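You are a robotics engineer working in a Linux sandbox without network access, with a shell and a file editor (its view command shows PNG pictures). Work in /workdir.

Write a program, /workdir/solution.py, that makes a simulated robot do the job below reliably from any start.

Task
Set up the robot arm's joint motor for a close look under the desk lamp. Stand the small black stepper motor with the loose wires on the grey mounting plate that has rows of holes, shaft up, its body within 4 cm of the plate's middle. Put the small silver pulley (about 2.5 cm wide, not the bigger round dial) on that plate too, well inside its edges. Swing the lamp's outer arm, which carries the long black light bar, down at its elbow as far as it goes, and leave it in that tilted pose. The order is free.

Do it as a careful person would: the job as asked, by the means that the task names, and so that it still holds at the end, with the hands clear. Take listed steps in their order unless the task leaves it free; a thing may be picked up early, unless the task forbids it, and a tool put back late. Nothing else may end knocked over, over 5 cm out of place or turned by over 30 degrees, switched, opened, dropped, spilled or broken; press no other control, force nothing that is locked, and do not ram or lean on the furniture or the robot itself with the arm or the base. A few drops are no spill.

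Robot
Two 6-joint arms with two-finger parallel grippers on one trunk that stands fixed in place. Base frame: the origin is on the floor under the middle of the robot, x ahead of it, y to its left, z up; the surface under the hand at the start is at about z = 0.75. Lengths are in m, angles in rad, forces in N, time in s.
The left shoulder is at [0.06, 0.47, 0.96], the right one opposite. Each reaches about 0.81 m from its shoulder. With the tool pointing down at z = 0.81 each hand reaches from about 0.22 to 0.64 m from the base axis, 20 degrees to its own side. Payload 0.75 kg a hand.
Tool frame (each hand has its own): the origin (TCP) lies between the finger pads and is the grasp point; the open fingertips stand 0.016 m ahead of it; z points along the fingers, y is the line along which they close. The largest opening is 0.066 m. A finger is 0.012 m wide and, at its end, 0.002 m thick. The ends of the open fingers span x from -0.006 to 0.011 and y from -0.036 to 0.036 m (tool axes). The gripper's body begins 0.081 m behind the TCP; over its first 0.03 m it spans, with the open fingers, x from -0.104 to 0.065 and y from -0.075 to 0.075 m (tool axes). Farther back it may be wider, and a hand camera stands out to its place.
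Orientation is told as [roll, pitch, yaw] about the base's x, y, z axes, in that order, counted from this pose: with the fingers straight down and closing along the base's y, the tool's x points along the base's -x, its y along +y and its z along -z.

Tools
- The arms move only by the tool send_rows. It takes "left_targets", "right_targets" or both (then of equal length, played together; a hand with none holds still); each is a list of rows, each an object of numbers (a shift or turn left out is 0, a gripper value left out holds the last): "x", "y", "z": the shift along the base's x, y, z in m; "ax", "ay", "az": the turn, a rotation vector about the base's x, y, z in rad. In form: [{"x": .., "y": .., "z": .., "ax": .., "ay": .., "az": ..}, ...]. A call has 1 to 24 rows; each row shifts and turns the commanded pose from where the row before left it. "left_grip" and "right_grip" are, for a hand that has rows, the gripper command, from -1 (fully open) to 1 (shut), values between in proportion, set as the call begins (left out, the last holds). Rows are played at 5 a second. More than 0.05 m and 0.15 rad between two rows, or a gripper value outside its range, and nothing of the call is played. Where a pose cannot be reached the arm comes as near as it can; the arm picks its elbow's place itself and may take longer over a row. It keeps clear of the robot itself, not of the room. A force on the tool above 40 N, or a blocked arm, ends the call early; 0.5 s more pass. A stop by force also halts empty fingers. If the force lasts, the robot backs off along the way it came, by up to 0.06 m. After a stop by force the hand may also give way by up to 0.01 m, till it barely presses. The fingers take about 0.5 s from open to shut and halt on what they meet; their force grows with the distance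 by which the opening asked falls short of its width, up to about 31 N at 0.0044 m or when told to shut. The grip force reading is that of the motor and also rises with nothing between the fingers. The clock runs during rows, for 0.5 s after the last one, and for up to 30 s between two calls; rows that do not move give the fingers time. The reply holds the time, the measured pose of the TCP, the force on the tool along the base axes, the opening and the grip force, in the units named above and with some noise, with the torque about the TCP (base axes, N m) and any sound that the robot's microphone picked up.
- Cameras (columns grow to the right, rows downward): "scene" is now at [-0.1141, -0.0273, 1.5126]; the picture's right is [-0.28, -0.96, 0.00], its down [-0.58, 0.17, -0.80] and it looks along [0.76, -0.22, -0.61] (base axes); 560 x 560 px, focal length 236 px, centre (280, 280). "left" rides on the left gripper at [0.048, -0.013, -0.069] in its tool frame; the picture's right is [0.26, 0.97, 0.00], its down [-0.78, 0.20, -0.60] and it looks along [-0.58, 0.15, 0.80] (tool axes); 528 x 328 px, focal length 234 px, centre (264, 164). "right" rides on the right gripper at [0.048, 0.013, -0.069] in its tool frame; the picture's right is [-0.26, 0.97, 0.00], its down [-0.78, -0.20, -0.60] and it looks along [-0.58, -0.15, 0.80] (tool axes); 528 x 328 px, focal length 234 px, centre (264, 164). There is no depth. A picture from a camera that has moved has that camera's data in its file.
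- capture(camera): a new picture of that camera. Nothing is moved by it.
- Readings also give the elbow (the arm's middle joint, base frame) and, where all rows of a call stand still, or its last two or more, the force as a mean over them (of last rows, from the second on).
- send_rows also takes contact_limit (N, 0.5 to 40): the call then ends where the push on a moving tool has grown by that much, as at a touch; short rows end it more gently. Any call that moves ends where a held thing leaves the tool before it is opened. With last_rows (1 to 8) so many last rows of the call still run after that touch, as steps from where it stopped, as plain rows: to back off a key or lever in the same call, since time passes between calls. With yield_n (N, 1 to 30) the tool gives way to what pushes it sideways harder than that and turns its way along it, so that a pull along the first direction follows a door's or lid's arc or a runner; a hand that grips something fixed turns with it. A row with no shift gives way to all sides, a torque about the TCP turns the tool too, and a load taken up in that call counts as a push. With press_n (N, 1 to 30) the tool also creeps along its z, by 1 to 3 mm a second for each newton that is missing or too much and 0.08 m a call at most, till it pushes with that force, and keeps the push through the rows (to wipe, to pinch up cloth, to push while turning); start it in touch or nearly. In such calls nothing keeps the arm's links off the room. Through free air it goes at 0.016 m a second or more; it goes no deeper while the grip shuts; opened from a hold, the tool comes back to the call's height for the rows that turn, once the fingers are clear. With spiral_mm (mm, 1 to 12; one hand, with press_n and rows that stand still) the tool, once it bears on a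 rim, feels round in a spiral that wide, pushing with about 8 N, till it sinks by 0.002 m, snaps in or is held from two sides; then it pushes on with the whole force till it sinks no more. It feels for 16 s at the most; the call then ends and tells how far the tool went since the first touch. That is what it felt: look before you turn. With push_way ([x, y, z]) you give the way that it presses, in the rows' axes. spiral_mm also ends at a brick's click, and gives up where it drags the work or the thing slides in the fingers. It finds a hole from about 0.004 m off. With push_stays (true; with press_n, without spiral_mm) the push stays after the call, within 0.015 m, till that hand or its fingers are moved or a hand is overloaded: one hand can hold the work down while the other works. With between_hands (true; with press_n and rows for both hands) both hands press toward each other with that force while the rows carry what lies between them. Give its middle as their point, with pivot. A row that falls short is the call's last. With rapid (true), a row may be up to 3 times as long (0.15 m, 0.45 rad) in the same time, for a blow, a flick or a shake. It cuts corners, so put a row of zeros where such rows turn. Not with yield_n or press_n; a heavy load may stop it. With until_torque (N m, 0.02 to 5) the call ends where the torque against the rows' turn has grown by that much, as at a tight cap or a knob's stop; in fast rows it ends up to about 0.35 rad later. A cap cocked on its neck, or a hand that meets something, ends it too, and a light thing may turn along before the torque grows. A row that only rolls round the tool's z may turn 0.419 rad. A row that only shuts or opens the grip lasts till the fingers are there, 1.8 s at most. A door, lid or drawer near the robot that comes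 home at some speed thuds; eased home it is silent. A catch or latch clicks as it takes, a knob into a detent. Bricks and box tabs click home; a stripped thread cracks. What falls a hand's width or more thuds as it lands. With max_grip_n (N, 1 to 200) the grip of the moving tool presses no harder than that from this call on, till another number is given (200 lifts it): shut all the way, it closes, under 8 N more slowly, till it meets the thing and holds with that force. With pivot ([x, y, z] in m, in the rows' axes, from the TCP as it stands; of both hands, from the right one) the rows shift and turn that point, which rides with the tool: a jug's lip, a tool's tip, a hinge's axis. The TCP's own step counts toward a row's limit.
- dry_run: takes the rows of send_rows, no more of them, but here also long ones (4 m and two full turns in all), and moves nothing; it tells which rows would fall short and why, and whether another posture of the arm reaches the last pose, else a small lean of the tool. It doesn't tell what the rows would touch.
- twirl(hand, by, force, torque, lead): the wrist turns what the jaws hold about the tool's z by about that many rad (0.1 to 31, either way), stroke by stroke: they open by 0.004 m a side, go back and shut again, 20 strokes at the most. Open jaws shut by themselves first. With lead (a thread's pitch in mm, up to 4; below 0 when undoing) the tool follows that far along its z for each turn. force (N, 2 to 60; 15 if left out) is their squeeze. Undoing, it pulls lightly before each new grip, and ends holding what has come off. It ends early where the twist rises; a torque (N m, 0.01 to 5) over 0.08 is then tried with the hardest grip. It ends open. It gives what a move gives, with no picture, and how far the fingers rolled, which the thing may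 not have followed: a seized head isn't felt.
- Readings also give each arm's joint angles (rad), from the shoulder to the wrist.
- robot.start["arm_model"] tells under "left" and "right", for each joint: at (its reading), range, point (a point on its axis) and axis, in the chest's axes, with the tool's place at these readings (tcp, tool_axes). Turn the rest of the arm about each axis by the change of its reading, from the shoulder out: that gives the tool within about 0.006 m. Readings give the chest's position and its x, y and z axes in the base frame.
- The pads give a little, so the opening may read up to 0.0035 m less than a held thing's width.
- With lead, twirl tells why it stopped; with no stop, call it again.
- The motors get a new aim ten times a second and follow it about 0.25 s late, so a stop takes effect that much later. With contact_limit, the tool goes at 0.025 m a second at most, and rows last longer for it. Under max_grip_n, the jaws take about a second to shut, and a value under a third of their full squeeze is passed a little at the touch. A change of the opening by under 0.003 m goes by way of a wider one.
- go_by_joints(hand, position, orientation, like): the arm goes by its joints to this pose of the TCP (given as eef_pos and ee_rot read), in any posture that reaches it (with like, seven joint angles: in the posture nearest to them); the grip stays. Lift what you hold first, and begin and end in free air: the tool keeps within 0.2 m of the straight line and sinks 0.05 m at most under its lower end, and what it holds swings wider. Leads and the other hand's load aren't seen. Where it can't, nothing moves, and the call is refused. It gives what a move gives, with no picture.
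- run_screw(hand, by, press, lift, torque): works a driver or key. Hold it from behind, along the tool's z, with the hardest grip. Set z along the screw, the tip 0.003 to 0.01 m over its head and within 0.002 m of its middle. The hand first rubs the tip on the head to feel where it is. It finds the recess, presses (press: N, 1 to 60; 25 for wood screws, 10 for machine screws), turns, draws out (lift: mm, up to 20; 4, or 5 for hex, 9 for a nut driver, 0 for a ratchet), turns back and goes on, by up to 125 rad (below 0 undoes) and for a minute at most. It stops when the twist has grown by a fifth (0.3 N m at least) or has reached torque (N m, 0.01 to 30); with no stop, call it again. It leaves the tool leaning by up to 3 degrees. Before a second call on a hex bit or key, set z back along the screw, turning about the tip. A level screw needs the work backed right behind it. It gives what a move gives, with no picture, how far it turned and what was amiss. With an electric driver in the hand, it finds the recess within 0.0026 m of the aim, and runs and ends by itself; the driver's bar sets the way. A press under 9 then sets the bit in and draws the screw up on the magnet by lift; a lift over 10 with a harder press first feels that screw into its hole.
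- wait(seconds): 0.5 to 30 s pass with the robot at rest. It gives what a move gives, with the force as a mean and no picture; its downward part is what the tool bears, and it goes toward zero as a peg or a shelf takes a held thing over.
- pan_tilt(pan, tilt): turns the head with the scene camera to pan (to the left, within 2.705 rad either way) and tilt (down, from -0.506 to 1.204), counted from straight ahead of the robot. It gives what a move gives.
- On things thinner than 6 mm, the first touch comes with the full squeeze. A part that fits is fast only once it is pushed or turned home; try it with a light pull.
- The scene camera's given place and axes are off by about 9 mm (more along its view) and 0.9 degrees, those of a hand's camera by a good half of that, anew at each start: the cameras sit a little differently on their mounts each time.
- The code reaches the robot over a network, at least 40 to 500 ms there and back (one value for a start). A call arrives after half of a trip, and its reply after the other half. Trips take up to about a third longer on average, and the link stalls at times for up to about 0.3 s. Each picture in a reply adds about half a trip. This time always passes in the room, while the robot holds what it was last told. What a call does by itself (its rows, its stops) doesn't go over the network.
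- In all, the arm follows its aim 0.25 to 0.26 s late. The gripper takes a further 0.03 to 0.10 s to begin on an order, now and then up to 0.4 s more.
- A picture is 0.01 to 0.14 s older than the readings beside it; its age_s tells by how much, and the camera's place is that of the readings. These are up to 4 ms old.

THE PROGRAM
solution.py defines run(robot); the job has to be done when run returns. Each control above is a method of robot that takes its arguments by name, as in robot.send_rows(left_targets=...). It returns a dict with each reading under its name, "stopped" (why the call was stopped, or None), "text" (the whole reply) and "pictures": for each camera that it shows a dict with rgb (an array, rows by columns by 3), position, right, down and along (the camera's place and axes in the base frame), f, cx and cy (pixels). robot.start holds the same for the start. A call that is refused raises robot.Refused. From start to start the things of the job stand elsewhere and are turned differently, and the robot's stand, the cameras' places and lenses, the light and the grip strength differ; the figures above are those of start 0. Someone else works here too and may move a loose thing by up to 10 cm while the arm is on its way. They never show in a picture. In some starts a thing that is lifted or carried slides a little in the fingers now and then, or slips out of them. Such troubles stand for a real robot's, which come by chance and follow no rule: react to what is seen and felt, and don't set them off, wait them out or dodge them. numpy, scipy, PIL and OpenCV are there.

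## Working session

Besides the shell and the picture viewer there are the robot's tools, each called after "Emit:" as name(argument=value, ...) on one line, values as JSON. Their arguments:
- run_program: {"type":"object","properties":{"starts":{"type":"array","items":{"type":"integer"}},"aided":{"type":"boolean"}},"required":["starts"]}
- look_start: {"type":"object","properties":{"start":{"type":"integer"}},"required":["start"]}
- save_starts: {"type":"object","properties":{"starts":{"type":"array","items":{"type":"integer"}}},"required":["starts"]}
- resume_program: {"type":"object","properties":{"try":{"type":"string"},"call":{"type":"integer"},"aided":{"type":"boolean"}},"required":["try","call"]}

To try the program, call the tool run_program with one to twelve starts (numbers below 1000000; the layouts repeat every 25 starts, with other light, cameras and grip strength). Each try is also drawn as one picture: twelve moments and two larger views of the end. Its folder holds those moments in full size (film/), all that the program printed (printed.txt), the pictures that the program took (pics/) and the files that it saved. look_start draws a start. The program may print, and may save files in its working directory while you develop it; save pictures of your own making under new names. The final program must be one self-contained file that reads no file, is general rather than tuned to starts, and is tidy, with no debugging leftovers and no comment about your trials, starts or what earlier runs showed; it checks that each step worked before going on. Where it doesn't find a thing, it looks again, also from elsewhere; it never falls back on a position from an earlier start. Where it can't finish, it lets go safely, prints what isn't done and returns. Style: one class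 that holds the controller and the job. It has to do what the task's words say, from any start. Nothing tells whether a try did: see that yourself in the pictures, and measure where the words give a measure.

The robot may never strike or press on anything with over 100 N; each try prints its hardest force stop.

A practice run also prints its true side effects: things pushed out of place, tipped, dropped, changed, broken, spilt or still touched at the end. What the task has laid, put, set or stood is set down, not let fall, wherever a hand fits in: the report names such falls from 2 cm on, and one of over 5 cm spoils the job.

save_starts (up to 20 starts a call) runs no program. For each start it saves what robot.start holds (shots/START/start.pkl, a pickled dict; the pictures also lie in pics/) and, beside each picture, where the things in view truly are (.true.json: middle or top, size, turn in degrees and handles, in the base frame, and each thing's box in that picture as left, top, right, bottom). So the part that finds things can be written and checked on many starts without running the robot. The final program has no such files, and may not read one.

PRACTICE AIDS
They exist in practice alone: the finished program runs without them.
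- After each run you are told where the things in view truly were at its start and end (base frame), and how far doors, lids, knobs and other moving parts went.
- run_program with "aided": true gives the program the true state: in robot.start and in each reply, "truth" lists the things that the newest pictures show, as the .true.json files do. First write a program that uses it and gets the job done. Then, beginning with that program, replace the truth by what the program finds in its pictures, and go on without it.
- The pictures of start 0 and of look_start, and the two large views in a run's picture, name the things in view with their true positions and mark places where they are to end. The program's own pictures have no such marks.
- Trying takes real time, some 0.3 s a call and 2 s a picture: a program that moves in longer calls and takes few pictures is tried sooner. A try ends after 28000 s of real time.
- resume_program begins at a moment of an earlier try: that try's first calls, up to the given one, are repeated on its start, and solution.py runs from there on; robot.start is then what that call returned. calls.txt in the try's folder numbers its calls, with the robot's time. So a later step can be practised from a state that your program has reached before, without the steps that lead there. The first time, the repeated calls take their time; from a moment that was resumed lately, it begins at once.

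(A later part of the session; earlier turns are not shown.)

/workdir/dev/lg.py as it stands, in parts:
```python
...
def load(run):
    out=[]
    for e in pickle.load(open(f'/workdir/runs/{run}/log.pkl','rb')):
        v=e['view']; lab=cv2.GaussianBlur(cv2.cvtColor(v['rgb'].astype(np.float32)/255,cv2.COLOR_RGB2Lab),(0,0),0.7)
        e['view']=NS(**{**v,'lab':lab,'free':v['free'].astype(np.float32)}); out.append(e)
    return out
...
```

```bash
cd /workdir; sed -n 1,450p dev/main.py
```

```text
"""Stands the stepper motor and the small pulley on the mounting plate and swings the lamp's outer arm down.

The head camera finds the things roughly. The hand cameras, calibrated on their own fingertips, guide each grasp.
A state is [x, y, z, yaw, lean about x, lean about y] of a model. A pose is the TCP's place, the heading of the
fingers, their tilt forward from straight down and their roll to the side.
"""
from types import SimpleNamespace

import cv2
import numpy as np


# Geometry

def turn(vector):
    return cv2.Rodrigues(np.asarray(vector, float))[0]


def turn_vector(matrix):
    return cv2.Rodrigues(np.ascontiguousarray(matrix))[0].ravel()


def yaw(angle):
    return turn([0.0, 0.0, angle])


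def wrap(angle):
    return (angle + np.pi) % (2 * np.pi) - np.pi


def unit(vectors):
    return vectors / (np.linalg.norm(vectors, axis=-1, keepdims=True) + 1e-12)


def apart(a, b):
    return np.linalg.norm(a[:2] - b[:2])


def grid(*ranges):
    return np.stack(np.meshgrid(*ranges, indexing="ij"), -1).reshape(-1, len(ranges))


def circle(radius):
    angles = np.arange(24) * np.pi / 12
    return radius * np.c_[np.cos(angles), np.sin(angles)]


def octagon(half_x, half_y, cut):
    return np.vstack([grid([-1, 1], [-1, 1]) * half for half in ([half_x - cut, half_y], [half_x, half_y - cut])])


def prism(shape, *levels):
    return np.array([(x, y, z) for z in levels for x, y in shape])


def rotation(state):
    return turn([state[4], state[5], 0.0]) @ yaw(state[3])


def place(points, state):
    return points @ rotation(state).T + state[:3]


# The things, as convex parts of which the earlier hide the later. "held" is the height at which a thing is gripped.

UP = np.array([0.0, 0.0, 1.0])
DESK_Z = 0.75
PLATE_HEIGHT = 0.016
PLATE_SIZE = np.array([0.207, 0.303])
PLATE_SHAPE = octagon(*PLATE_SIZE / 2, 0.008)
PLATE = [prism(PLATE_SHAPE, 0.0), prism(PLATE_SHAPE, 0.0, -PLATE_HEIGHT)]
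MOTOR_SHAPE = octagon(0.0176, 0.0176, 0.0036)
MOTOR = SimpleNamespace(
    name="motor", width=0.035, height=0.0315, held=0.017, opening=0.06, goal=np.array([-0.003, 0.0, 0.0]),
    yaws=np.arange(9) * np.pi / 18, support=0.5, face=[prism(circle(0.011), 0.0335), prism(MOTOR_SHAPE, 0.0315)],
    parts=[prism(circle(0.0025), 0.0335, 0.058), prism(circle(0.011), 0.0315, 0.0335), prism(MOTOR_SHAPE, 0.0315),
           prism(MOTOR_SHAPE, 0.0, 0.0315)])
PULLEY = SimpleNamespace(
    name="pulley", width=0.025, height=0.015, held=0.0155, opening=0.052, goal=np.array([-0.022, -0.083, 0.0]),
    yaws=[0.0], support=0.42, face=[prism(circle(0.0125), 0.015)],
    parts=[prism(circle(0.0125), 0.014, 0.015), prism(circle(0.0125), 0.0, 0.001)])
BAR = [prism(grid([-0.019, 0.019], [-0.1965, 0.1965]), -0.0055, 0.0055)]
BAR_TO_ELBOW = np.array([0.218, 0.0, 0.007])

# The robot. A joint rests off its command by an amount between LAG_FORTH and LAG_BACK, by the way it last moved.

PARK = {"left": np.array([0.27, 0.50, 0.98]), "right": np.array([0.27, -0.50, 0.98])}
JOINTS = [0, 1, 3, 4, 5, 6]
LAG_BACK = np.array([4, 36, 26, 5, 0, 5]) * 1e-3
LAG_FORTH = np.array([-4, -3, 7, -5, -13, -5]) * 1e-3
LAG_RATE = np.array([2, 6, 3, 1, 2, 1])
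FULL_OPENING = 0.066
PAD = np.array([0.0, 0.0, 0.01])
FINGER = np.array([(-0.0015, 0.0, 0.016), (0.0085, 0.0, 0.016), (0.0085, 0.001, 0.016),
                   (-0.0163, 0.0, -0.055), (0.0237, 0.0, -0.055), (0.0237, 0.029, -0.055)])
CARRY_HEIGHT = 0.034


# Kinematics

def pose(at, heading, tilt, roll=0.0):
    return SimpleNamespace(at=np.array(at, float), heading=heading, tilt=tilt, roll=roll)


def changed(record, **fields):
    return SimpleNamespace(**{**vars(record), **fields})


def tool_axes(p):
    return yaw(p.heading) @ turn([p.roll, 0.0, 0.0]) @ turn([0.0, -p.tilt, 0.0]) @ np.diag([-1.0, 1.0, -1.0])


def shifted(p, by):
    return changed(p, at=p.at + by)


def leaning_out(at, heading, angle):
    """The pose in which the hand leans away from the robot's trunk by the angle."""
    return pose(at, heading, -angle * np.cos(heading), angle * np.sin(heading))


def backed_off(p, distance):
    return shifted(p, tool_axes(p) @ [0.25 * distance, 0.0, -distance])


def between(a, b, share):
    return pose(*(first + share * (last - first) for first, last in zip(vars(a).values(), vars(b).values())))


def holding(p, foot):
    """The pose that brings the point foot, told in the tool's frame, to p."""
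    return shifted(p, -tool_axes(p) @ foot)


def gripping(p, held):
    """The pose that has the pads at the height held over a thing's foot at p."""
    return holding(shifted(p, held * UP), PAD)


def fingers(opening):
    return [(FINGER + [0.0, opening / 2, 0.0]) * [1, side, 1] for side in (1, -1)]


def row(step):
    return dict(zip(("x", "y", "z", "ax", "ay", "az"), map(float, step)))


def arm_model(start, hand):
    model, chest = start["arm_model"][hand], np.array(start["chest position"])
    axes = np.array(model["axis"])[JOINTS]
    u, _, vt = np.linalg.svd(np.array(model["tool_axes"]).T)
    return SimpleNamespace(at=np.array(model["at"])[JOINTS], range=np.array(model["range"])[JOINTS],
                           points=np.array(model["point"])[JOINTS] + chest,
                           axes=unit(axes), tcp=np.array(model["tcp"]) + chest, tool=u @ vt)


def forward(arm, q):
    rot, shift, points, axes = np.eye(3), np.zeros(3), [], []
    for point, axis, angle in zip(arm.points, arm.axes, q - arm.at):
        points.append(rot @ point + shift)
        axes.append(rot @ axis)
        step = turn(axes[-1] * angle)
        rot, shift = step @ rot, step @ (shift - points[-1]) + points[-1]
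    tcp, axes = rot @ arm.tcp + shift, np.array(axes)
    return tcp, rot @ arm.tool, np.vstack([np.cross(axes, tcp - np.array(points)).T, axes.T])


def inverse(arm, target, q):
    axes = tool_axes(target)
    for _ in range(25):
        tcp, tool, jacobian = forward(arm, q)
        miss = np.r_[target.at - tcp, turn_vector(axes @ tool.T)]
        if np.abs(miss).max() < 5e-5:
            return q
        step = np.linalg.solve(jacobian.T @ jacobian + 1e-6 * np.eye(6), jacobian.T @ miss)
        q = q + step * min(1.0, 0.3 / np.abs(step).max())
    return None


def joint_path(arm, q, poses, step, margin=0.0):
    """Joint angles along the poses, or None where they come near a joint's limit or a singular posture."""
    path = []
    for a, b in zip(poses, poses[1:]):
        swing = np.linalg.norm([b.heading - a.heading, b.tilt - a.tilt, b.roll - a.roll])
        count = int(max(np.linalg.norm(b.at - a.at) / step, swing / (4 * step))) + 1
        for k in range(1, count + 1):
            before, q = q, inverse(arm, between(a, b, k / count), q)
            if q is None or np.abs(q - before).max() > 0.3 + 12 * step:
                return None
            room = np.minimum(q - arm.range[:, 0], arm.range[:, 1] - q).min()
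            if room < margin or q[2] < 0.3 + 3 * margin or abs(q[4]) < 0.05 + 2 * margin:
                return None
            path.append(q)
    return path


# Pictures and the fitting of models to their edges

def view_of(picture):
    lab = cv2.cvtColor(picture["rgb"].astype(np.float32) / 255, cv2.COLOR_RGB2Lab)
    return SimpleNamespace(lab=cv2.GaussianBlur(lab, (0, 0), 0.7), free=np.ones(lab.shape[:2], np.float32),
                           at=np.array(picture["position"], float),
                           axes=np.array([picture["right"], picture["down"], picture["along"]], float).T,
                           f=picture["f"], centre=np.array([picture["cx"], picture["cy"]]) - 0.5)


def seen_from(view, origin, axes):
    return changed(view, at=(view.at - origin) @ axes, axes=axes.T @ view.axes)


def shrunk(view, scale):
    lab, free = (cv2.resize(image, None, fx=scale, fy=scale, interpolation=cv2.INTER_AREA)
                 for image in (view.lab, view.free))
    return changed(view, lab=cv2.GaussianBlur(lab, (0, 0), 0.71 - 0.7 * scale), free=free, f=view.f * scale,
                   centre=(view.centre + 0.5) * scale - 0.5)


def project(view, points):
    local = (points - view.at) @ view.axes
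    return view.f * local[..., :2] / np.maximum(local[..., 2:], 1e-3) + view.centre


def sample(image, pixels):
    return np.concatenate([cv2.remap(image, pixels[k:k + 30000].astype(np.float32), None, cv2.INTER_LINEAR)
                           for k in range(0, len(pixels), 30000)])


def hull(view, points):
    """Which of the points outline them all in the picture, and their pixels."""
    pixels = project(view, points)
    order = cv2.convexHull(pixels.astype(np.float32), returnPoints=False).ravel()
    return order, pixels[order]


def outward(edges):
    return unit(np.stack([edges[..., 1], -edges[..., 0]], -1))


def outline(view, parts, state, spacing):
    """Points along the visible outlines of the parts, and short tangents at them, in the model's frame."""
    points, tangents, covers = [], [], []
    for part in parts:
        order, pixels = hull(view, place(part, state))
        edges, sides = np.roll(pixels, -1, 0) - pixels, part[np.roll(order, -1)] - part[order]
        ends = np.r_[0.0, np.cumsum(np.linalg.norm(edges, axis=1))]
        count = int(np.clip(ends[-1] / spacing, 8, 400))
        along = np.interp((np.arange(count) + 0.5) / count * ends[-1], ends, np.arange(len(ends)))
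        k = np.minimum(along.astype(int), len(order) - 1)
        on_edge = part[order[k]] + sides[k] * (along - k)[:, None]
        shown, keep = project(view, place(on_edge, state)), np.ones(count, bool)
        for corners, normals in covers:
            keep &= ((shown[:, None] - corners) * normals).sum(2).max(1) > 1.0
        covers.append((pixels, outward(edges)))
        points.append(on_edge[keep])
        tangents.append(sides[k][keep])
    return np.vstack(points), 1e-3 * unit(np.vstack(tangents))


def strength(step, contrast=10.0):
    return np.maximum(step, 0.0) ** 2 / (step ** 2 + contrast ** 2)


def peaks(places, scores, count, distance):
    scores = scores.copy()
    for _ in range(count):
        best = np.argmax(scores)
        yield best
        scores[np.linalg.norm(places - places[best], axis=1) < distance] = -np.inf


def edge_scores(view, parts, state, shifts, gap, spacing):
    """How much of the outline lies on edges of the picture, for each shift of the model."""
    points, tangents = outline(view, parts, state, spacing)
    pixels = project(view, place(points, state) + shifts[:, None])
    normals = outward(project(view, place(points + tangents, state) + shifts[:, None]) - pixels)
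    across, along = (np.linalg.norm(sample(view.lab, pixels + gap * way) - sample(view.lab, pixels - gap * way), axis=2)
                     for way in (normals, outward(normals)))
    free = sample(view.free, pixels) > 0.99
    return (strength(across - along) * free).sum(1) / np.maximum(free.sum(1), 0.75 * len(points))


def fit(view, parts, state, prior, spread, widths):
    """Pulls the outline onto the nearest edges, within ever fewer pixels. Gives the state and the share on edges."""
    state, spread = np.array(state, float), np.array(spread)
    for width in widths:
        points, tangents = outline(view, parts, state, 3.0)
        pixels = project(view, place(points, state))
        seen = sample(view.free, pixels[None])[0] > 0.99
        if seen.sum() < 12:
            return state, 0.0
        points, pixels = points[seen], pixels[seen]
        normals = outward(project(view, place(points + tangents[seen], state)) - pixels)
        reach = np.ceil(2.5 * width) + 1.5
        across = np.arange(-reach, reach + 0.1, 0.5)
        profile = sample(view.lab, pixels[:, None] + across[:, None] * normals[:, None])
        step = np.linalg.norm(profile[:, 4:] - profile[:, :-4], axis=2)
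        a, b, c = step[:, :-2], step[:, 1:-1], step[:, 2:]
        offset = across[3:-3] + np.clip(0.25 * (a - c) / np.minimum(a - 2 * b + c, -1e-6), -0.25, 0.25)
        belief = ((b > a) & (b >= c)) * strength(b, 9.0) * np.exp(-0.5 * (offset / width) ** 2)
        total = belief.sum(1) + 1e-9
        weight = np.sqrt(total / (total + 0.15)) / (2 * width)
        slopes = np.array([((project(view, place(points, state + d)) - pixels) * normals).sum(1) / 1e-5
                           for d in 1e-5 * np.eye(6)]).T
        misses = np.r_[(prior - state) / spread, (belief * offset).sum(1) / total * weight]
        state += np.linalg.lstsq(np.vstack([np.diag(1 / spread), slopes * weight[:, None]]), misses, rcond=None)[0]
    return state, belief.max(1).mean()


# Finding things with a hand's camera

def find_fingers(view, opening):
    """The state of the fingers in a view that is told in the tool's frame: the error of the camera's mount."""
    near_tips = np.zeros_like(view.free)
    cv2.circle(near_tips, project(view, 0.016 * UP).astype(int).tolist(), 165, 1, -1)
    view, parts, steps = changed(view, free=near_tips), fingers(opening), np.arange(-0.014, 0.0141, 0.002)
    shifts = grid(steps, steps, steps)
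    fits = [fit(view, parts, np.r_[shifts[k], 0, 0, 0], np.zeros(6), [0.005] * 3 + [0.006] * 3, (6, 4, 3, 2, 1.5, 1, 1))
            for k in peaks(shifts, edge_scores(view, parts, np.zeros(6), shifts, 4.0, 8.0), 4, 0.005)]
    state, support = max(fits, key=lambda found: found[1])
    return state if support > 0.65 else None


def is_silver_disc(view, state):
    """Tells the pulley's top from a washer, which has a hole, and from the motor's black boss."""
    middle, ring, around = (sample(view.lab, project(view, place(prism(circle(radius), PULLEY.height), state))[None])[0]
                            for radius in (0.002, 0.009, 0.02))
    plain = np.linalg.norm((middle.mean(0) - ring.mean(0))[1:]) < 10
    return plain and np.median(ring[:, 0]) > max(22.0, 0.4 * np.median(around[:, 0]))


def find(view, model, near, radius, lean=0.05):
    """The state of the upright thing within the radius of a place, or None."""
    distance = np.linalg.norm(view.at - near - model.height * UP)
    coarse = shrunk(view, min(1.0, distance / view.f / 0.0008))
    steps = np.arange(-radius, radius, 2.5 * distance / coarse.f)
    shifts = grid(steps, steps, [0.0])
    shifts = shifts[np.linalg.norm(shifts, axis=1) < radius]
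    scores = np.array([edge_scores(coarse, model.face, np.r_[near, angle, 0, 0], shifts, 2.5, 4.0)
                       for angle in model.yaws])
    spread, best, most = [0.03, 0.03, 0.01, 0.3, lean, lean], None, model.support
    for k in peaks(shifts, scores.max(0), 5, 0.006):
        prior = np.r_[near + shifts[k], model.yaws[scores[:, k].argmax()], 0, 0]
        for deeper in (-0.04, 0.06):
            first = prior + np.r_[deeper * (prior[:3] + model.height * UP - view.at), 0, 0, 0]
            state, support = fit(coarse, model.parts, first, prior, spread, (3, 2.5, 2, 1.5, 1.2, 1, 1))
            if support > most and abs(state[2] - near[2]) < 0.03 and (model is MOTOR or is_silver_disc(view, state)):
                best, most = (state, prior), support
    return None if best is None else fit(view, model.parts, *best, spread, (1.5, 1.2, 1))[0]


def with_wires_ahead(view, state):
    """The motor's state with its yaw toward the side that the wires leave from, or None if that is unclear."""
    along, across = np.arange(0.03, 0.061, 0.002), np.arange(-0.011, 0.0111, 0.001)
    strip = grid(along, across, [0.016]).reshape(len(along), len(across), 3)
    strip[..., 1] += 0.003 + 0.24 * strip[..., 0]
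    states, scores = [state + [0, 0, 0, quarter * np.pi / 2, 0, 0] for quarter in range(4)], []
    for turned in states:
        pixels = project(view, place(strip, turned))
        light = np.where(sample(view.free, pixels) > 0.99, sample(view.lab, pixels)[..., 0], np.nan)
        line = 1 - light[:, 5:-5] / np.maximum(np.minimum(light[:, :-10], light[:, 10:]), 10)
        scores.append(np.nan_to_num(line).clip(0, 0.3).mean(0).max())
    return states[np.argmax(scores)] if max(scores) > 0.06 + 1.5 * sorted(scores)[-2] else None


# Finding things with the head's camera

def from_above(view):
    """The desk as a map of 3 mm cells: their places, their colours and how unlike wood these are."""
    xs, ys = np.arange(0.12, 0.9, 0.003), np.arange(-0.62, 0.62, 0.003)
    places = grid(xs, ys, [DESK_Z + PLATE_HEIGHT]).reshape(len(xs), len(ys), 3)
    lab = sample(view.lab, project(view, places))
    wood = np.median(lab[lab[..., 2] >= np.percentile(lab[..., 2], 55)], axis=0)
    return places, lab / wood[0], np.clip(2.8 - 4 * lab[..., 2] / wood[2], 0, 1)


def find_plate(view):
    places, lab, odd = from_above(view)
    grey = cv2.morphologyEx(((odd > 0.5) & (lab[..., 0] > 0.68)).astype(np.uint8), cv2.MORPH_OPEN, np.ones((9, 9)))
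    cv2.drawContours(grey, cv2.findContours(grey, cv2.RETR_EXTERNAL, cv2.CHAIN_APPROX_SIMPLE)[0], -1, 1, -1)
    grey = cv2.morphologyEx(grey, cv2.MORPH_OPEN, cv2.getStructuringElement(cv2.MORPH_ELLIPSE, (25, 25)))
    count, labels = cv2.connectedComponents(grey)
    best, most = None, 0.55
    for label in range(1, count):
        middle, size, angle = cv2.minAreaRect(places[labels == label][:, :2].astype(np.float32))
        if np.abs(np.sort(size) - PLATE_SIZE).max() < 0.04:
            angle = wrap(2 * np.radians(angle + 90 * (size[0] > size[1]))) / 2
            first = np.r_[middle, DESK_Z + PLATE_HEIGHT, angle, 0, 0]
            state, support = fit(view, PLATE, first, first, [0.05, 0.05, 0.004, 0.1, 0.01, 0.01], (3, 2, 1.5, 1, 0.8))
            if support > most:
                best, most = np.r_[state[:2], first[2], state[3], 0, 0], support
    return best


def inside(plate, places):
    """How far places lie inside the plate's edges; below zero outside."""
    return (PLATE_SIZE / 2 - np.abs((places - plate[:3]) @ yaw(plate[3]))[..., :2]).min(-1)


def surface(plate, at):
    return np.r_[at[:2], DESK_Z + PLATE_HEIGHT * (inside(plate, at[:3]) > 0)]


def ring_mean(image, inner, outer):
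    radii = np.linalg.norm(grid(*[np.arange(-17, 18) * 0.003] * 2), axis=1).reshape(35, 35)
    ring = (radii >= inner) & (radii < outer)
    return cv2.filter2D(image, -1, ring / ring.sum())


def spots(view, model, plate):
    """The places of lone patches with the thing's size and shade, on the desk or the plate; the likeliest first."""
    places, lab, odd = from_above(view)
    light = np.clip(130 * lab[..., 0], 0, 255).astype(np.uint8)
    dark = np.clip(6.8 - 8 * (light / np.maximum(cv2.medianBlur(light, 31), 90.0)), 0, 1)
    depth = inside(plate, places)
    bluer = np.clip(16 * (np.median(lab[depth > 0][:, 2]) - lab[..., 2]) - 0.6, 0, 1)
    odd = np.where(depth > 0.008, np.maximum(bluer, dark), odd * (depth < -0.012))
    dark = dark * odd
    if model is MOTOR:
        scores = 0.6 * ring_mean(odd, 0, 0.018) + 0.4 * ring_mean(dark, 0, 0.022) - 1.5 * ring_mean(odd, 0.035, 0.05)
    else:
        scores = ring_mean(odd - dark, 0, 0.011) - ring_mean(dark, 0, 0.015) - 1.5 * ring_mean(odd, 0.022, 0.035)
    places, scores, found = places.reshape(-1, 3), scores.ravel(), []
    for k in peaks(places, scores, 3, 0.04):
        if scores[k] > 0.3:
            level = surface(plate, places[k])[2] + (0.014 if model is MOTOR else 0.011)
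            ray = places[k] - view.at
            found.append(surface(plate, view.at + ray * (level - view.at[2]) / ray[2]))
    return found


def bar_scores(view, state, shifts, gap):
    """How well the lamp's bar, at each shift, covers something black on a lighter ground. Its ends count most."""
    points, tangents = outline(view, BAR, state, 2.5)
    pixels = project(view, place(points, state) + shifts[:, None])
    across = gap * outward(project(view, place(points + tangents, state)) - project(view, place(points, state)))
    outer, inner = (sample(view.lab[..., 0].copy(), pixels + way) for way in (across, -across))
    weights = np.where(np.abs(tangents[:, 1]) < 5e-4, 6.0, 1.0)
    return strength(outer - inner) * (inner < 25) @ weights / weights.sum()


def find_bar(view, plate):
    wide, fine = np.arange(-0.25, 0.251, 0.02), np.arange(-0.04, 0.041, 0.005)
    above, shifts = plate + np.r_[0.5 * UP, 0, 0, 0], grid(wide, wide, np.arange(-0.2, 0.2, 0.006))
    likely = peaks(shifts, bar_scores(view, above, shifts, 2.0), 4, 0.06)
    shifts = np.vstack([shifts[k] + grid(fine, fine, fine) for k in likely])
    scores = bar_scores(view, above, shifts, 1.5)
    first = above + np.r_[shifts[scores.argmax()], 0, 0, 0]
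    state = fit(view, BAR, first, first, [0.03, 0.03, 0.03, 0.015, 0.015, 0.01], (1.5, 1, 1, 0.8, 0.8))[0]
    return np.r_[state[:4], 0, 0] if scores.max() > 0.6 else None
```

```bash
cd /workdir; sed -n 450,1000p dev/main.py
```

```text
def swung(bar, angle):
    """The bar's state once the lamp's outer arm has swung down by the angle."""
    axis = yaw(bar[3]) @ [0.0, -angle, 0.0]
    arm = yaw(bar[3]) @ BAR_TO_ELBOW
    return np.r_[bar[:3] + arm - turn(axis) @ arm, bar[3], axis[:2]]


def swing_between(before, after, bar):
    """The largest angle at which the bar has newly appeared in the later of two views, or 0."""
    top = grid(np.arange(-0.016, 0.017, 0.004), np.arange(-0.19, 0.191, 0.005), [0.0055])
    angles = np.radians(np.arange(15, 70))
    points = np.array([place(top, swung(bar, angle)) for angle in angles])
    old, new = (sample(view.lab, project(view, points)) for view in (before, after))
    scores = strength(np.linalg.norm(new - old, axis=2)).mean(1)
    return angles[scores > 0.85 * scores.max()].max() if scores.max() > 0.2 else 0.0


class Job:
    """Moves the arms, looks, and does the job step by step."""

    def __init__(self, robot):
        self.robot = robot
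        self.state = dict(robot.start)
        self.arms = {hand: arm_model(robot.start, hand) for hand in PARK}
        self.lag = {hand: np.array([0, 2, 7, 0, 0, 0]) * 1e-3 for hand in PARK}
        self.mounts = dict.fromkeys(PARK)
        self.scene_shift = np.zeros(3)
        self.plate = self.bar = self.first_view = None
        self.places = {}
        self.blocked = []
        self.done = dict.fromkeys(("pulley", "motor", "lamp"), False)

    # Moving

    def joints(self, hand):
        return np.array(self.state[hand + "_joint angles"])[JOINTS]

    def tool(self, hand):
        roll, pitch, heading = self.state[hand + "_ee_rot"]
        axes = yaw(heading) @ turn([0, pitch, 0]) @ turn([roll, 0, 0]) @ np.diag([-1.0, 1.0, -1.0])
        return np.array(self.state[hand + "_eef_pos"]), axes

    def bearing(self, hand, at):
        x, y = at[:2] - self.arms[hand].points[1][:2]
        return np.arctan2(y, x)

    def hands_for(self, at):
        return sorted(PARK, key=lambda hand: apart(at, self.arms[hand].points[1]) - 0.04 * (hand == "right"))

    def pose(self, hand):
        at, axes = self.tool(hand)
        radial = self.bearing(hand, at)
        heading = radial + wrap(np.arctan2(-axes[0, 1], axes[1, 1]) - radial)
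        roll = np.arcsin(axes[2, 1])
        ahead, _, up = axes[:, 2] @ yaw(heading) @ turn([roll, 0.0, 0.0])
        return pose(at, heading, np.arctan2(ahead, -up), roll)

    def send(self, hand, steps, **options):
        rows = []
        for step in steps:
            count = int(max(np.linalg.norm(step[:3]) / 0.049, np.linalg.norm(step[3:]) / 0.149)) + 1
            rows += [row(step / count)] * count
        for first in range(0, len(rows), 24):
            self.state.update(self.robot.send_rows(**{hand + "_targets": rows[first:first + 24]}, **options))
            if self.state["stopped"]:
                return False
        return True

    def move(self, hand, *targets, step=0.03):
        """Goes through the poses, leading each joint by its lag. Tells whether the hand arrived."""
        arm, q = self.arms[hand], self.joints(hand)
        path = joint_path(arm, q, [self.pose(hand), *targets], step)
        if path is None:
            return False
        lag, steps = self.lag[hand], []
        command = forward(arm, q - lag)
        for before, after in zip([q] + path, path):
            lag = np.clip(lag - LAG_RATE * (after - before), LAG_FORTH, LAG_BACK)
            aim = forward(arm, after - lag)
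            steps.append(np.r_[aim[0] - command[0], turn_vector(aim[1] @ command[1].T)])
            command = aim
        played = self.send(hand, steps)
        if len(path) <= 4:
            moved = self.joints(hand) - q
            stuck = np.clip(lag + self.joints(hand) - path[-1], LAG_FORTH, LAG_BACK)
            lag = np.where(moved > 0.004, LAG_FORTH, np.where(moved < -0.004, LAG_BACK, stuck))
        self.lag[hand] = lag
        return played and np.linalg.norm(self.tool(hand)[0] - targets[-1].at) < 0.03

    def feel(self, hand, way, reach, overrun):
        """Steps down along way(place) till the hand stays above its command by the overrun, then eases off again."""
        behind, held_up = np.zeros(3), 0.0
        for _ in range(int(reach / 0.003)):
            before = self.tool(hand)[0]
            step = 0.003 * way(before)
            played = self.send(hand, [np.r_[step, 0, 0, 0], np.zeros(6)])
            short = before + step - self.tool(hand)[0]
            behind = behind + short if played else np.zeros(3)
            held_up = max(0.0, held_up - short[2] + 0.25 * step[2])
            if held_up > overrun:
                self.send(hand, [np.r_[-behind, 0, 0, 0]])
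                return True
        return False

    def grip(self, hand, opening):
        self.send(hand, [np.zeros(6)] * 3, **{hand + "_grip": 1 - 2 * opening / FULL_OPENING})

    def holds(self, hand, model):
        return abs(self.state[hand + "_opening"] - model.width) < 0.005

    def withdraw(self, hand, distance):
        here = self.pose(hand)
        return self.move(hand, backed_off(here, distance), step=0.015) or \
            self.move(hand, shifted(self.pose(hand), distance * UP), step=0.015)

    def park(self, hand):
        for _ in range(3):
            here = self.pose(hand)
            if np.linalg.norm(here.at - PARK[hand]) < 0.04:
                return
            raised = shifted(here, UP * max(0.0, 0.87 - here.at[2]))
            self.move(hand, raised, pose(PARK[hand], 0.0, 0.0), step=0.035) or self.withdraw(hand, 0.04)
        raise RuntimeError(f"the {hand} hand can't get back")

    def reaches(self, hand, *poses):
        """Whether the hand can go through the poses. The other hand is parked for it."""
        poses = [self.pose(hand), *poses]
        if joint_path(self.arms[hand], self.joints(hand), poses, 0.05, 0.06) is None:
            return False
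        self.park("left" if hand == "right" else "right")
        poses[1:] = [between(a, b, share) for a, b in zip(poses, poses[1:]) for share in (0.5, 1.0)]
        rows = [row(np.r_[b.at - a.at, turn_vector(tool_axes(b) @ tool_axes(a).T)]) for a, b in zip(poses, poses[1:])]
        return "fall short" not in self.robot.dry_run(**{hand + "_targets": rows})["text"]

    # Looking

    def look(self, hand, picture=None):
        """A view from the hand's camera, corrected by where it sees the fingers, which are masked out."""
        (origin, axes), opening = self.tool(hand), self.state[hand + "_opening"]
        view = seen_from(view_of(picture or self.robot.capture(camera=hand)["pictures"][hand]), origin, axes)
        if self.mounts[hand] is None and opening > 0.045:
            self.mounts[hand] = find_fingers(view, opening)
        if self.mounts[hand] is not None:
            view = seen_from(view, self.mounts[hand][:3], rotation(self.mounts[hand]))
        for finger in fingers(opening):
            cv2.fillConvexPoly(view.free, hull(view, finger)[1].astype(np.int32), 0)
        view.free = cv2.erode(view.free, np.ones((9, 9)), borderValue=0)
        return seen_from(view, -origin @ axes, axes.T)

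    def surveys(self):
        """Views from the head with the hands out of the way: ahead first and, if more are wanted, from other pans."""
        for hand in PARK:
            self.park(hand)
        pan, tilt = self.robot.start["head pan, tilt"]
        for aside in (0.0, 0.35, -0.35):
            if abs(self.state["head pan, tilt"][0] - pan - aside) > 0.1:
                self.state.update(self.robot.pan_tilt(pan=pan + aside, tilt=tilt))
            view = view_of(self.robot.capture(camera="scene")["pictures"]["scene"])
            yield changed(view, at=view.at + self.scene_shift)

    def find_fixtures(self):
        for view in self.surveys():
            if self.plate is None:
                self.plate = find_plate(view)
            if self.plate is not None:
                for model in (PULLEY, MOTOR):
                    for at in spots(view, model, self.plate)[:1]:
                        self.places[model.name] = at
                self.bar, self.first_view = find_bar(view, self.plate), view
            if self.bar is not None:
                return
        raise RuntimeError("the plate wasn't found" if self.plate is None else "the lamp wasn't found")

    def inspect(self, model, near, tries):
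        """Looks for the thing round a place with a hand's camera, from up to so many sides."""
        for aside, distance in ((0.0, 0.13), (0.7, 0.16), (-0.7, 0.16))[:tries]:
            poses = ((hand, backed_off(pose(near + 0.02 * UP, self.bearing(hand, near) + aside, tilt), distance))
                     for hand in self.hands_for(near) for tilt in (0.0, 0.15, 0.3, 0.45, 0.6))
            hand, p = next(((hand, p) for hand, p in poses if self.reaches(hand, p)), (None, None))
            if hand and self.move(hand, p, step=0.035):
                view = self.look(hand)
                thing = find(view, model, near, 0.13)
                if thing is not None and model is MOTOR:
                    thing = with_wires_ahead(view, thing)
                if thing is not None:
                    self.places[model.name] = surface(self.plate, thing)
                    return thing
        return None

    def locate(self, model):
        """The thing's state: it is sought where it was last seen, then wherever the head sees something like it."""
        last = self.places.pop(model.name, None)
        thing = None if last is None else self.inspect(model, last, 1)
        for view in self.surveys() if thing is None else ():
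            for near in spots(view, model, self.plate) + ([] if last is None else [last]):
                thing = self.inspect(model, near, 3)
                if thing is not None:
                    return thing
            for hand in PARK:
                self.park(hand)
        return thing

    def track(self, hand, model, thing):
        """The thing's state in a new picture, or None if it is no longer about where it was."""
        now = find(self.look(hand), model, thing[:3], 0.025)
        if now is not None:
            now[3] = thing[3] + (wrap(4 * (now[3] - thing[3])) / 4 if model is MOTOR else 0.0)
        return now

    def in_place(self, model, at):
        if model is MOTOR:
            return apart(at, self.plate) < 0.025
        return inside(self.plate, at[:3]) > 0.036 and (self.done["motor"] or apart(at, self.plate) > 0.055)

    def confirm(self, model, within):
        """Whether the head sees the thing where the hand left it. What they differ by corrects the head's camera."""
        at = self.places[model.name]
        for spot in spots(next(self.surveys()), model, self.plate):
            if apart(spot, at) < within:
                shift = np.r_[at[:2] - spot[:2], 0.0]
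                for place_seen in (self.scene_shift, self.plate, self.bar, self.first_view.at):
                    place_seen[:3] += shift
                return True
        return False

    # Picking and placing

    def other_place(self, model):
        return self.places.get("pulley" if model is MOTOR else "motor")

    def asides(self, bearing):
        """Turns from a bearing to headings all round, among them those square to the plate; the least first."""
        return sorted(wrap(self.plate[3] + np.arange(16) * np.pi / 8 - bearing), key=abs)

    def options(self, model, thing):
        """Ways to move the thing, the best first: onto the plate, else to where the right hand can take it on."""
        at, goal = thing[:3], place(model.goal, self.plate)
        other, front = self.other_place(model), min(0.41, self.plate[0] - 0.19)
        relays = [np.array([front, y, DESK_Z]) for y in ((0.04, -0.08, 0.12) if model is MOTOR else (-0.2, -0.3, -0.08))]
        relays = [relay for relay in relays if other is None or apart(relay, other) > 0.12]
        radial, onward = self.bearing("right", at), self.bearing("right", goal)
        if model is PULLEY:
            for aside in self.asides(radial)[:9]:
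                for tilt in (0.3, 0.2, 0.4, 0.1):
                    yield "right", pose(at, radial + aside, tilt), pose(goal, onward, tilt)
        elif abs(wrap(thing[3] - radial)) < 0.9:
            for tilt in (0.45, 0.5, 0.55, 0.6):
                yield "right", pose(at, radial + wrap(thing[3] - radial), tilt), pose(goal, onward + 0.05, tilt)
        for relay in relays:
            for tilt, lean in ((0.0, 0.0), (0.15, 0.0), (0.3, 0.0), (0.45, 0.0), (0.6, 0.0), (0.0, 0.17), (0.0, 0.34)):
                for hand in self.hands_for(at):
                    start, end = self.bearing(hand, at), self.bearing(hand, relay)
                    if model is PULLEY:
                        turns = [(aside, 0.0) for aside in self.asides(start)]
                    else:
                        turns = [(wrap(thing[3] + flip - start), wrap(self.bearing("right", relay) + flip - end))
                                 for flip in (0.0, np.pi)]
                        turns.sort(key=lambda t: max(abs(t[0]), abs(t[1])) + 0.3 * abs(t[1] - t[0]))
                    for a, b in turns:
                        pick = leaning_out(at, start + a, lean) if lean else pose(at, start + a, tilt)
                        yield hand, pick, pose(relay, end + b, pick.tilt)

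    def clearance(self, model, p):
        """How far the open fingers round the thing at p keep off the plate's rim and off the other thing.
        Below zero also where they have been blocked before."""
        tips = p.at + grid([-0.008, 0.008], [-model.opening / 2, model.opening / 2], [0.0]) @ yaw(p.heading).T
        other, gaps = self.other_place(model), [0.025]
        if inside(self.plate, p.at) < 0.01:
            gaps.append(-inside(self.plate, tips).max())
        if other is not None:
            gaps += [apart(tip, other) - 0.02 for tip in tips]
        if any(apart(old.at, p.at) < 0.025 and abs(np.sin(old.heading - p.heading)) < 0.45 for old in self.blocked):
            gaps.append(-0.02)
        return min(gaps)

    def route(self, model, pick, drop):
        """Stops of the thing's foot on a low way round the other thing; none of them lies over the plate's rim."""
        height = pick.at[2] - surface(self.plate, pick.at)[2] + DESK_Z + CARRY_HEIGHT
        corners = [shifted(p, (height - p.at[2]) * UP) for p in (pick, drop)]
        other, line = self.other_place(model), corners[1].at - corners[0].at
        if other is not None:
            share = (other - corners[0].at) @ line / (line @ line + 1e-9)
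            nearest = between(*corners, share)
            gap = apart(nearest.at, other)
            if 0.1 < share < 0.9 and gap < 0.06:
                corners.insert(1, shifted(nearest, (nearest.at - other) * [1, 1, 0] * (0.08 / (gap + 1e-6) - 1)))
        stops = []
        for a, b in zip(corners, corners[1:]):
            count = int(apart(a.at, b.at) / 0.1) + 1
            legs = [between(a, b, k / count) for k in range(1, count)]
            stops += [p for p in legs if abs(inside(self.plate, p.at)) > 0.035] + [b]
        return corners[:1] + stops

    def plan(self, model, thing):
        """The hand, the poses of the thing's foot where it is picked up and put down, and the height of the grip."""
        options = sorted(self.options(model, thing), key=lambda way: -round(self.clearance(model, way[1]) / 0.005))
        for leeway in (0.014, 0.0):
            for hand, pick, drop in options:
                cramped = self.clearance(model, pick) < 0.012
                held = 0.031 if cramped and model is MOTOR else model.held + 0.02 * abs(pick.roll)
                take, leave = gripping(pick, held), gripping(drop, held)
                way = [gripping(p, held) for p in self.route(model, pick, drop)]
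                if self.reaches(hand, backed_off(take, 0.08), shifted(take, [-leeway, 0.0, -0.008]), *way,
                                shifted(leave, -0.01 * UP), backed_off(leave, 0.08)):
                    return hand, pick, drop, held
        raise RuntimeError(f"no hand reaches the {model.name}")

    def approach(self, hand, model, thing, pick, held):
        """Brings the open fingers round the thing by sight. Gives its state there; None if it has been moved or
        the fingers are blocked."""
        twist = pick.heading - thing[3]
        self.grip(hand, model.opening)
        for distance in (0.08, 0.035, 0.018, 0.007, 0.0, 0.0, 0.0):
            aim = backed_off(gripping(changed(pick, at=thing[:3], heading=thing[3] + twist), held), distance)
            arrived = self.move(hand, aim, step=0.03 if distance > 0.05 else 0.012)
            if not arrived or (distance < 0.01 and self.tool(hand)[0][2] > aim.at[2] + 0.007):
                self.blocked.append(pick)
                return None
            now = self.track(hand, model, thing)
            if now is None or abs(now[3] - thing[3]) > 0.25 or (distance < 0.05 and apart(now, thing) > 0.015):
                return None
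            thing = now
            origin, axes = self.tool(hand)
            miss = np.abs((thing[:3] + held * UP - origin) @ axes - PAD)
            if distance == 0.0 and (miss < [0.0025, 0.005, 0.003]).all():
                break
        return thing if (miss < 0.006).all() else None

    def foot_in_hand(self, hand, model, foot):
        """Where the held thing's foot is now seen in the tool's frame, or None."""
        origin, axes = self.tool(hand)
        view = self.look(hand)
        for slide in (0.0, 0.01):
            now = find(view, model, origin + axes @ foot - slide * UP, 0.025, 0.15)
            if now is not None:
                return (now[:3] - origin) @ axes
        return None

    def carry(self, hand, model, foot, route, may_slide):
        """Carries the thing, looking after each leg how it sits. Gives its foot in the tool's frame, or None if it
        has slid too far or is gone."""
        first = foot
        for p in route:
            for _ in range(3):
                arrived = self.move(hand, holding(p, foot), step=0.015)
                foot = self.foot_in_hand(hand, model, foot) if self.holds(hand, model) else None
                if foot is None or np.linalg.norm(foot - first) > may_slide:
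                    return None
                origin, axes = self.tool(hand)
                if arrived and (origin + axes @ foot)[2] > p.at[2] - 0.007:
                    break
            if not arrived:
                return None
        return foot

    def let_go(self, hand, opening):
        """Lowers whatever the fingers hold till it bears, opens them and backs off."""
        if 0.002 < self.state[hand + "_opening"] < 0.045:
            self.move(hand, shifted(self.pose(hand), -0.005 * UP), step=0.003)
            self.feel(hand, lambda at: -UP, 0.08, 0.0045)
        self.grip(hand, opening)
        self.withdraw(hand, 0.08)

    def transfer(self, model, thing):
        hand, pick, drop, held = self.plan(model, thing)
        thing = self.approach(hand, model, thing, pick, held)
        if thing is None:
            self.withdraw(hand, 0.07)
            return
        self.grip(hand, 0.0)
        if self.holds(hand, model):
            origin, axes = self.tool(hand)
            route = self.route(model, changed(pick, at=thing[:3], heading=self.pose(hand).heading), drop)
            foot = self.carry(hand, model, (thing[:3] - origin) @ axes, route, model.height - held + 0.008)
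            if foot is not None:
                sag = thing[2] - surface(self.plate, thing)[2]
                self.move(hand, holding(shifted(drop, (sag + 0.014) * UP), foot), step=0.006)
        self.places[model.name] = surface(self.plate, self.tool(hand)[0])
        self.let_go(hand, model.opening)

    def bring(self, model):
        for _ in range(9):
            thing = self.locate(model)
            if thing is None:
                return False
            if self.in_place(model, thing):
                self.confirm(model, 0.05)
                if self.in_place(model, thing):
                    return True
            self.transfer(model, thing)
        return False

    # The lamp

    def pushing(self, angle):
        """The pose with the open fingers lying on the lamp's bar, beside its arm."""
        beside = yaw(self.bar[3]) @ [0.012, 0.075, 0.018]
        return pose(swung(self.bar, angle)[:3] + beside, self.bar[3], 1.25 + 0.37 * max(angle, 0.0))

    def downward(self, at):
        """The way on from where the fingers are: a little steeper than the bar's arc, which spares the lower arm."""
        arc = np.array([self.pushing(angle).at for angle in np.arange(0.0, 1.3, 0.01)])
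        k = min(np.linalg.norm(arc - at, axis=1).argmin(), len(arc) - 2)
        return unit(unit(arc[k + 1] - arc[k]) - 0.3 * UP)

    def swing_lamp(self):
        """Pushes the bar round the elbow till it stops, then looks whether it has stayed down."""
        hand, level = "right", self.pushing(0.0)
        self.park("left")
        self.grip(hand, FULL_OPENING)
        before = pose(level.at + [-0.14, 0.0, -0.03], level.heading, 1.0)
        arrived = self.move(hand, pose(level.at + [-0.21, -0.05, -0.12], 0.3, 0.5), before,
                            shifted(before, [0.02, 0.0, 0.08]), shifted(level, [-0.05, 0.0, 0.05]),
                            shifted(level, 0.045 * UP))
        arrived = arrived and self.move(hand, *map(self.pushing, np.radians(np.arange(-4, 35, 2))), step=0.01)
        stopped = arrived and self.feel(hand, self.downward, 0.13, 0.006)
        here = self.pose(hand)
        self.move(hand, shifted(here, [-0.025, 0.0, 0.025]), shifted(here, [-0.1, 0.0, 0.03]), step=0.015)
        self.move(hand, pose(here.at + [-0.14, 0.0, -0.01], here.heading, 1.0), pose(PARK[hand] + 0.08 * UP, 0.0, 0.3))
        return swing_between(self.first_view, next(self.surveys()), self.bar) > 0.8 and stopped

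    # The job

    def work(self):
        for hand in PARK:
            self.look(hand, self.robot.start["pictures"][hand])
        self.find_fixtures()
        for _ in range(3):
            for model in (PULLEY, MOTOR):
                self.done[model.name] = self.done[model.name] or self.bring(model)
            self.done["lamp"] = self.done["lamp"] or self.swing_lamp()
            for model in (PULLEY, MOTOR):
                self.done[model.name] = self.done[model.name] and self.confirm(model, 0.025)
            if all(self.done.values()):
                return

    def run(self):
        try:
            self.work()
        except (RuntimeError, self.robot.Refused) as trouble:
            print("Stopped:", trouble)
            for hand in PARK:
                if self.state[hand + "_opening"] < 0.045:
                    self.let_go(hand, FULL_OPENING)
        left = [name for name, done in self.done.items() if not done]
        print("Not done: " + ", ".join(left) if left else "Done.")


def run(robot):
    Job(robot).run()
```

```bash
cd /workdir; cat shots/5/pics/*scene*.true.json | python -c "
import json,sys
d=json.load(sys.stdin)
for t in (d if isinstance(d,list) else d.get('things',d)): print(t)
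" | cut -c1-400; ls runs | tail -20; cat runs/015*/dbg.txt | head -40
```

```text
{'name': 'stepper motor', 'centre': [0.326, 0.137, 0.766], 'size': [0.153, 0.061, 0.032], 'yaw': 73.0, 'tilt': 0, 'foot_top_z': [0.75, 0.781], 'box': [167, 380, 223, 403]}
{'name': 'mounting plate', 'top': [0.626, -0.097, 0.766], 'size': [0.264, 0.175], 'yaw': -90.0}
{'name': 'large pulley', 'centre': [0.345, -0.177, 0.757], 'size': [0.025, 0.025, 0.015], 'yaw': -114.0, 'tilt': 0, 'foot_top_z': [0.75, 0.765], 'box': [299, 362, 308, 372]}
{'name': 'lamp head', 'centre': [0.559, -0.298, 1.253], 'handles': [[0.538, -0.229, 1.251]], 'moves': 'turns', 'axis': [0.0, -1.0, 0.0], 'pivot': [0.756, -0.349, 1.258], 'now': -25.0, 'shut_open': [-25.0, 25.0], 'box': [254, 142, 416, 185]}
{'name': 'bolt', 'centre': [0.3, -0.62, 0.759], 'size': [0.058, 0.02, 0.017], 'yaw': -10.0, 'tilt': 0, 'foot_top_z': [0.75, 0.767], 'box': [441, 346, 454, 363]}
{'name': 'nut', 'centre': [0.375, -0.615, 0.754], 'size': [0.019, 0.016, 0.008], 'yaw': -90.0, 'tilt': 0, 'foot_top_z': [0.75, 0.758], 'box': [427, 333, 434, 338]}
{'name': 'steel parts dish', 'centre': [0.36, 0.66, 0.771], 'size': [0.15, 0.146, 0.042], 'yaw': -90.0, 'tilt': 0, 'foot_top_z': [0.75, 0.792], 'box': [0, 387, 14, 429]}
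{'name': 'run switch', 'centre': [0.367, -0.711, 0.794], 'handles': [[0.367, -0.709, 0.799]], 'moves': 'turns', 'axis': [1.0, 0.0, 0.0], 'pivot': [0.367, -0.715, 0.784], 'now': -22.0, 'shut_open': [-22.0, 22.0]}
{'name': 'bolt', 'centre': [0.29, -0.655, 0.759], 'size': [0.058, 0.02, 0.017], 'yaw': 7.0, 'tilt': 0, 'foot_top_z': [0.75, 0.767], 'box': [450, 347, 469, 364]}
013_start15
013_start16
013_start17
013_start18
013_start19
013_start20
013_start21
013_start22
013_start23
013_start34
014_start16
014_start19
014_start23
014_start8
015_start19
015_start30
015_start44
015_start5
015_start55
015_start69
   4.0 move l [270, 500, 980] h0.00 t0.00 e[0, 0, 6] F[-0.8, -2.0, 6.2] o0.066 
   6.1 move r [270, -500, 980] h0.00 t0.00 e[1, 1, 7] F[1.0, 1.9, 6.9] o0.0659 
   6.1   spots pulley [[463, -201, 750], [396, -579, 750], [354, -576, 750]] plate [618, -81, 766, -24]
   6.1   spots motor [[452, 49, 750], [424, -622, 750], [388, 621, 750]] plate [618, -81, 766, -24]
   6.1 find_fixtures bar [543, -284, 1232, -29, 0, 0] mounts [[2, 1, 4, -4, 1, -2], [-2, 0, 9, -3, 9, -7]] [[0.538, -0.229, 1.251]]
  11.4 move r [436, -219, 900] h0.59 t0.00 e[-3, -2, -6] F[-15.0, -10.2, -1.8] o0.0659 
  11.4   find pulley near [463, -201, 750] -> [481, -221, 747, -12, 0, -8] sup 0.83 true ([477, -221, 750], 0)
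  11.4 plan pulley right [481, -221, 747] h-0.02 t0.30 -> [595, -164, 766] h0.52 t0.30 held 0.015 dry 0 
  13.8 grip ('right', 0.052) 0.0522
  15.7 move r [436, -220, 842] h-0.02 t0.30 e[1, 1, 1] F[3.8, 3.0, 7.1] o0.0522 
  15.7   find pulley near [481, -221, 747] -> [482, -221, 747, 42, -14, -21] sup 0.85 true ([477, -221, 750], 0)
  17.5 move r [460, -220, 803] h-0.02 t0.30 e[0, -1, 0] F[-12.3, -8.4, 4.9] o0.0522 
  17.5   find pulley near [482, -221, 747] -> [482, -222, 745, -17, -13, -25] sup 0.89 true ([477, -221, 750], 0)
  19.0 move r [469, -221, 786] h-0.02 t0.30 e[1, 0, 0] F[-12.3, -7.2, 4.2] o0.0522 
  19.0   find pulley near [482, -222, 745] -> [482, -222, 746, 29, -16, -26] sup 0.89 true ([477, -221, 750], 0)
  20.2 move r [475, -222, 777] h-0.02 t0.30 e[0, 1, 0] F[-13.2, -8.0, 5.0] o0.0522 
  20.2   find pulley near [482, -222, 746] -> [481, -222, 746, -19, -17, -28] sup 0.89 true ([477, -221, 750], 0)
  21.6 move r [478, -222, 771] h-0.02 t0.30 e[0, -1, 0] F[-12.3, -9.1, 5.4] o0.0522 
  21.6   find pulley near [481, -222, 746] -> [481, -222, 746, -18, -17, -27] sup 0.89 true ([477, -221, 750], 0)
  21.6 approach miss [0, 0, 0]
  23.5 grip ('right', 0.0) 0.0238
  23.5 Traceback (most recent call last):
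  File "solution.py", line 975, in run
    job.run()
    ~~~~~~~^^
  File "solution.py", line 890, in run
    self.work()
    ~~~~~~~~~^^
  File "solution.py", line 881, in work
    self.done[model.name] = self.done[model.name] or self.bring(model)
                                                     ~~~~~~~~~~^^^^^^^
  File "solution.py", line 950, in g
    r = f(self, *a, **k); _say(name, fmt(self, a, r)); return r
  File "solution.py", line 841, in bring
    self.transfer(model, thing)
    ~~~~~~~~~~~~~^^^^^^^^^^^^^^
  File "solution.py", line 825, in transfer
    foot = self.carry(hand, model, (thing[:3] - origin) @ axes, route, model.height - held + 0.008)
  File "solution.py", line 989, in _carry2
    T = self.T["mounting plate"]["top"]; true = np.r_[T, 0, 0, 0]
```

```bash
cd /workdir/dev; sed -i 's|T = self.T\["mounting plate"\]\["top"\]; true|T = [t for t in self.robot.start["truth"] if t["name"] == "mounting plate"][0]["top"]; true|' rim.py; cat rim.py; cat main.py tail.py rim.py > ../solution.py; python -m py_compile ../solution.py
```

```text
# practice: let things fall at the rim, to see how they come to lie
_carry, _N = Job.carry, {"motor": 0, "pulley": 0}
def _carry2(self, hand, model, foot, route, may):
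    if inside(self.plate, route[-1].at) < 0 or _N[model.name]:
        return _carry(self, hand, model, foot, route, may)
    _N[model.name] += 1
    rng = np.random.default_rng(int(self.robot.start["pictures"]["scene"]["rgb"].sum()) + len(model.name))
    T = [t for t in self.robot.start["truth"] if t["name"] == "mounting plate"][0]["top"]; true = np.r_[T, 0, 0, 0]
    want = rng.uniform(-0.012, 0.002) if model is MOTOR else rng.uniform(-0.008, 0.002)
    p = min((between(route[0], route[-1], k / 200) for k in range(201)), key=lambda p: abs(inside(true, p.at - [0.004, 0, 0]) - want))
    _carry(self, hand, model, foot, [route[0], p], may)
    self.grip(hand, model.opening); self.look(hand); _say("RELEASED", want, _truth(model.name))
    return None
Job.carry = _carry2
Job.swing_lamp = lambda self: True
```

Emit:
run_program(starts=[5], aided=true)

```text
start 5: the program ran to its end; ended at 113 s after 92 calls; force stops 0; side effects: pulley large tipped; large pulley was let fall 2 cm into its place; picture: runs/016_start5/film.png
truly, at the start (base frame, m): stepper motor middle [0.326, 0.137, 0.766], turned 73.0 degrees; mounting plate top [0.626, -0.097, 0.766], turned -90.0 degrees; large pulley middle [0.345, -0.177, 0.757], turned -114.0 degrees; lamp head middle [0.559, -0.298, 1.253], turned to -25.0 degrees (shut -25.0, open 25.0); bolt middle [0.3, -0.62, 0.759], turned -10.0 degrees; nut middle [0.375, -0.615, 0.754], turned -90.0 degrees; steel parts dish middle [0.36, 0.66, 0.771], turned -90.0 degrees; run switch middle [0.367, -0.711, 0.794], turned to -22.0 degrees (shut -22.0, open 22.0); bolt middle [0.29, -0.655, 0.759], turned 7.0 degrees
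truly, at the end (base frame, m): stepper motor middle [0.326, 0.137, 0.766], turned 73.0 degrees; mounting plate top [0.626, -0.097, 0.766], turned -90.0 degrees; large pulley middle [0.509, -0.192, 0.763], turned -90.0 degrees; lamp head middle [0.559, -0.298, 1.253], turned to -25.0 degrees (shut -25.0, open 25.0); charging lead middle [0.797, 0.504, 0.769]; front usb plug middle [0.853, 0.524, 0.795], turned -90.0 degrees; spare lead middle [0.809, 0.479, 0.767]; rear usb plug middle [0.883, 0.524, 0.795], turned -90.0 degrees; usb charger middle [0.873, 0.484, 0.77], turned -90.0 degrees; phone middle [0.757, 0.383, 0.756], turned -60.0 degrees; bolt middle [0.3, -0.62, 0.759], turned -10.0 degrees; crumpled tissue middle [0.628, 0.347, 0.764]; bolt middle [0.29, -0.655, 0.759], turned 7.0 degrees; nut middle [0.375, -0.615, 0.754], turned -90.0 degrees; nut middle [0.385, -0.645, 0.754], turned -70.0 degrees; earbud case middle [0.797, 0.314, 0.765], turned -148.0 degrees
truly, parts that move: lamp head turns from -25 (shut) to 25 (open) degrees: -25 at the start, -25 to -25 on the way, -25 at the end; run switch turns from -22 (shut) to 22 (open) degrees: -22 at the start, -22 to -22 on the way, -22 at the end; kitchen scale tare button slides from 0 (shut) to 2 (open) mm: -0 at the start, -0 to -0 on the way, -0 at the end; test disc turns from 0 (shut) to 360 (open) degrees: -0 at the start, -0 to -0 on the way, -0 at the end; system key slides from 0 (shut) to 4 (open) mm: -0 at the start, -0 to -0 on the way, -0 at the end; right alt key slides from 0 (shut) to 4 (open) mm: -0 at the start, -0 to -0 on the way, -0 at the end; down arrow key slides from 0 (shut) to 4 (open) mm: -0 at the start, -0 to -0 on the way, -0 at the end; right arrow key slides from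 0 (shut) to 4 (open) mm: -0 at the start, -0 to -0 on the way, -0 at the end
Stopped: no hand reaches the pulley
Not done: pulley, motor, lamp
```

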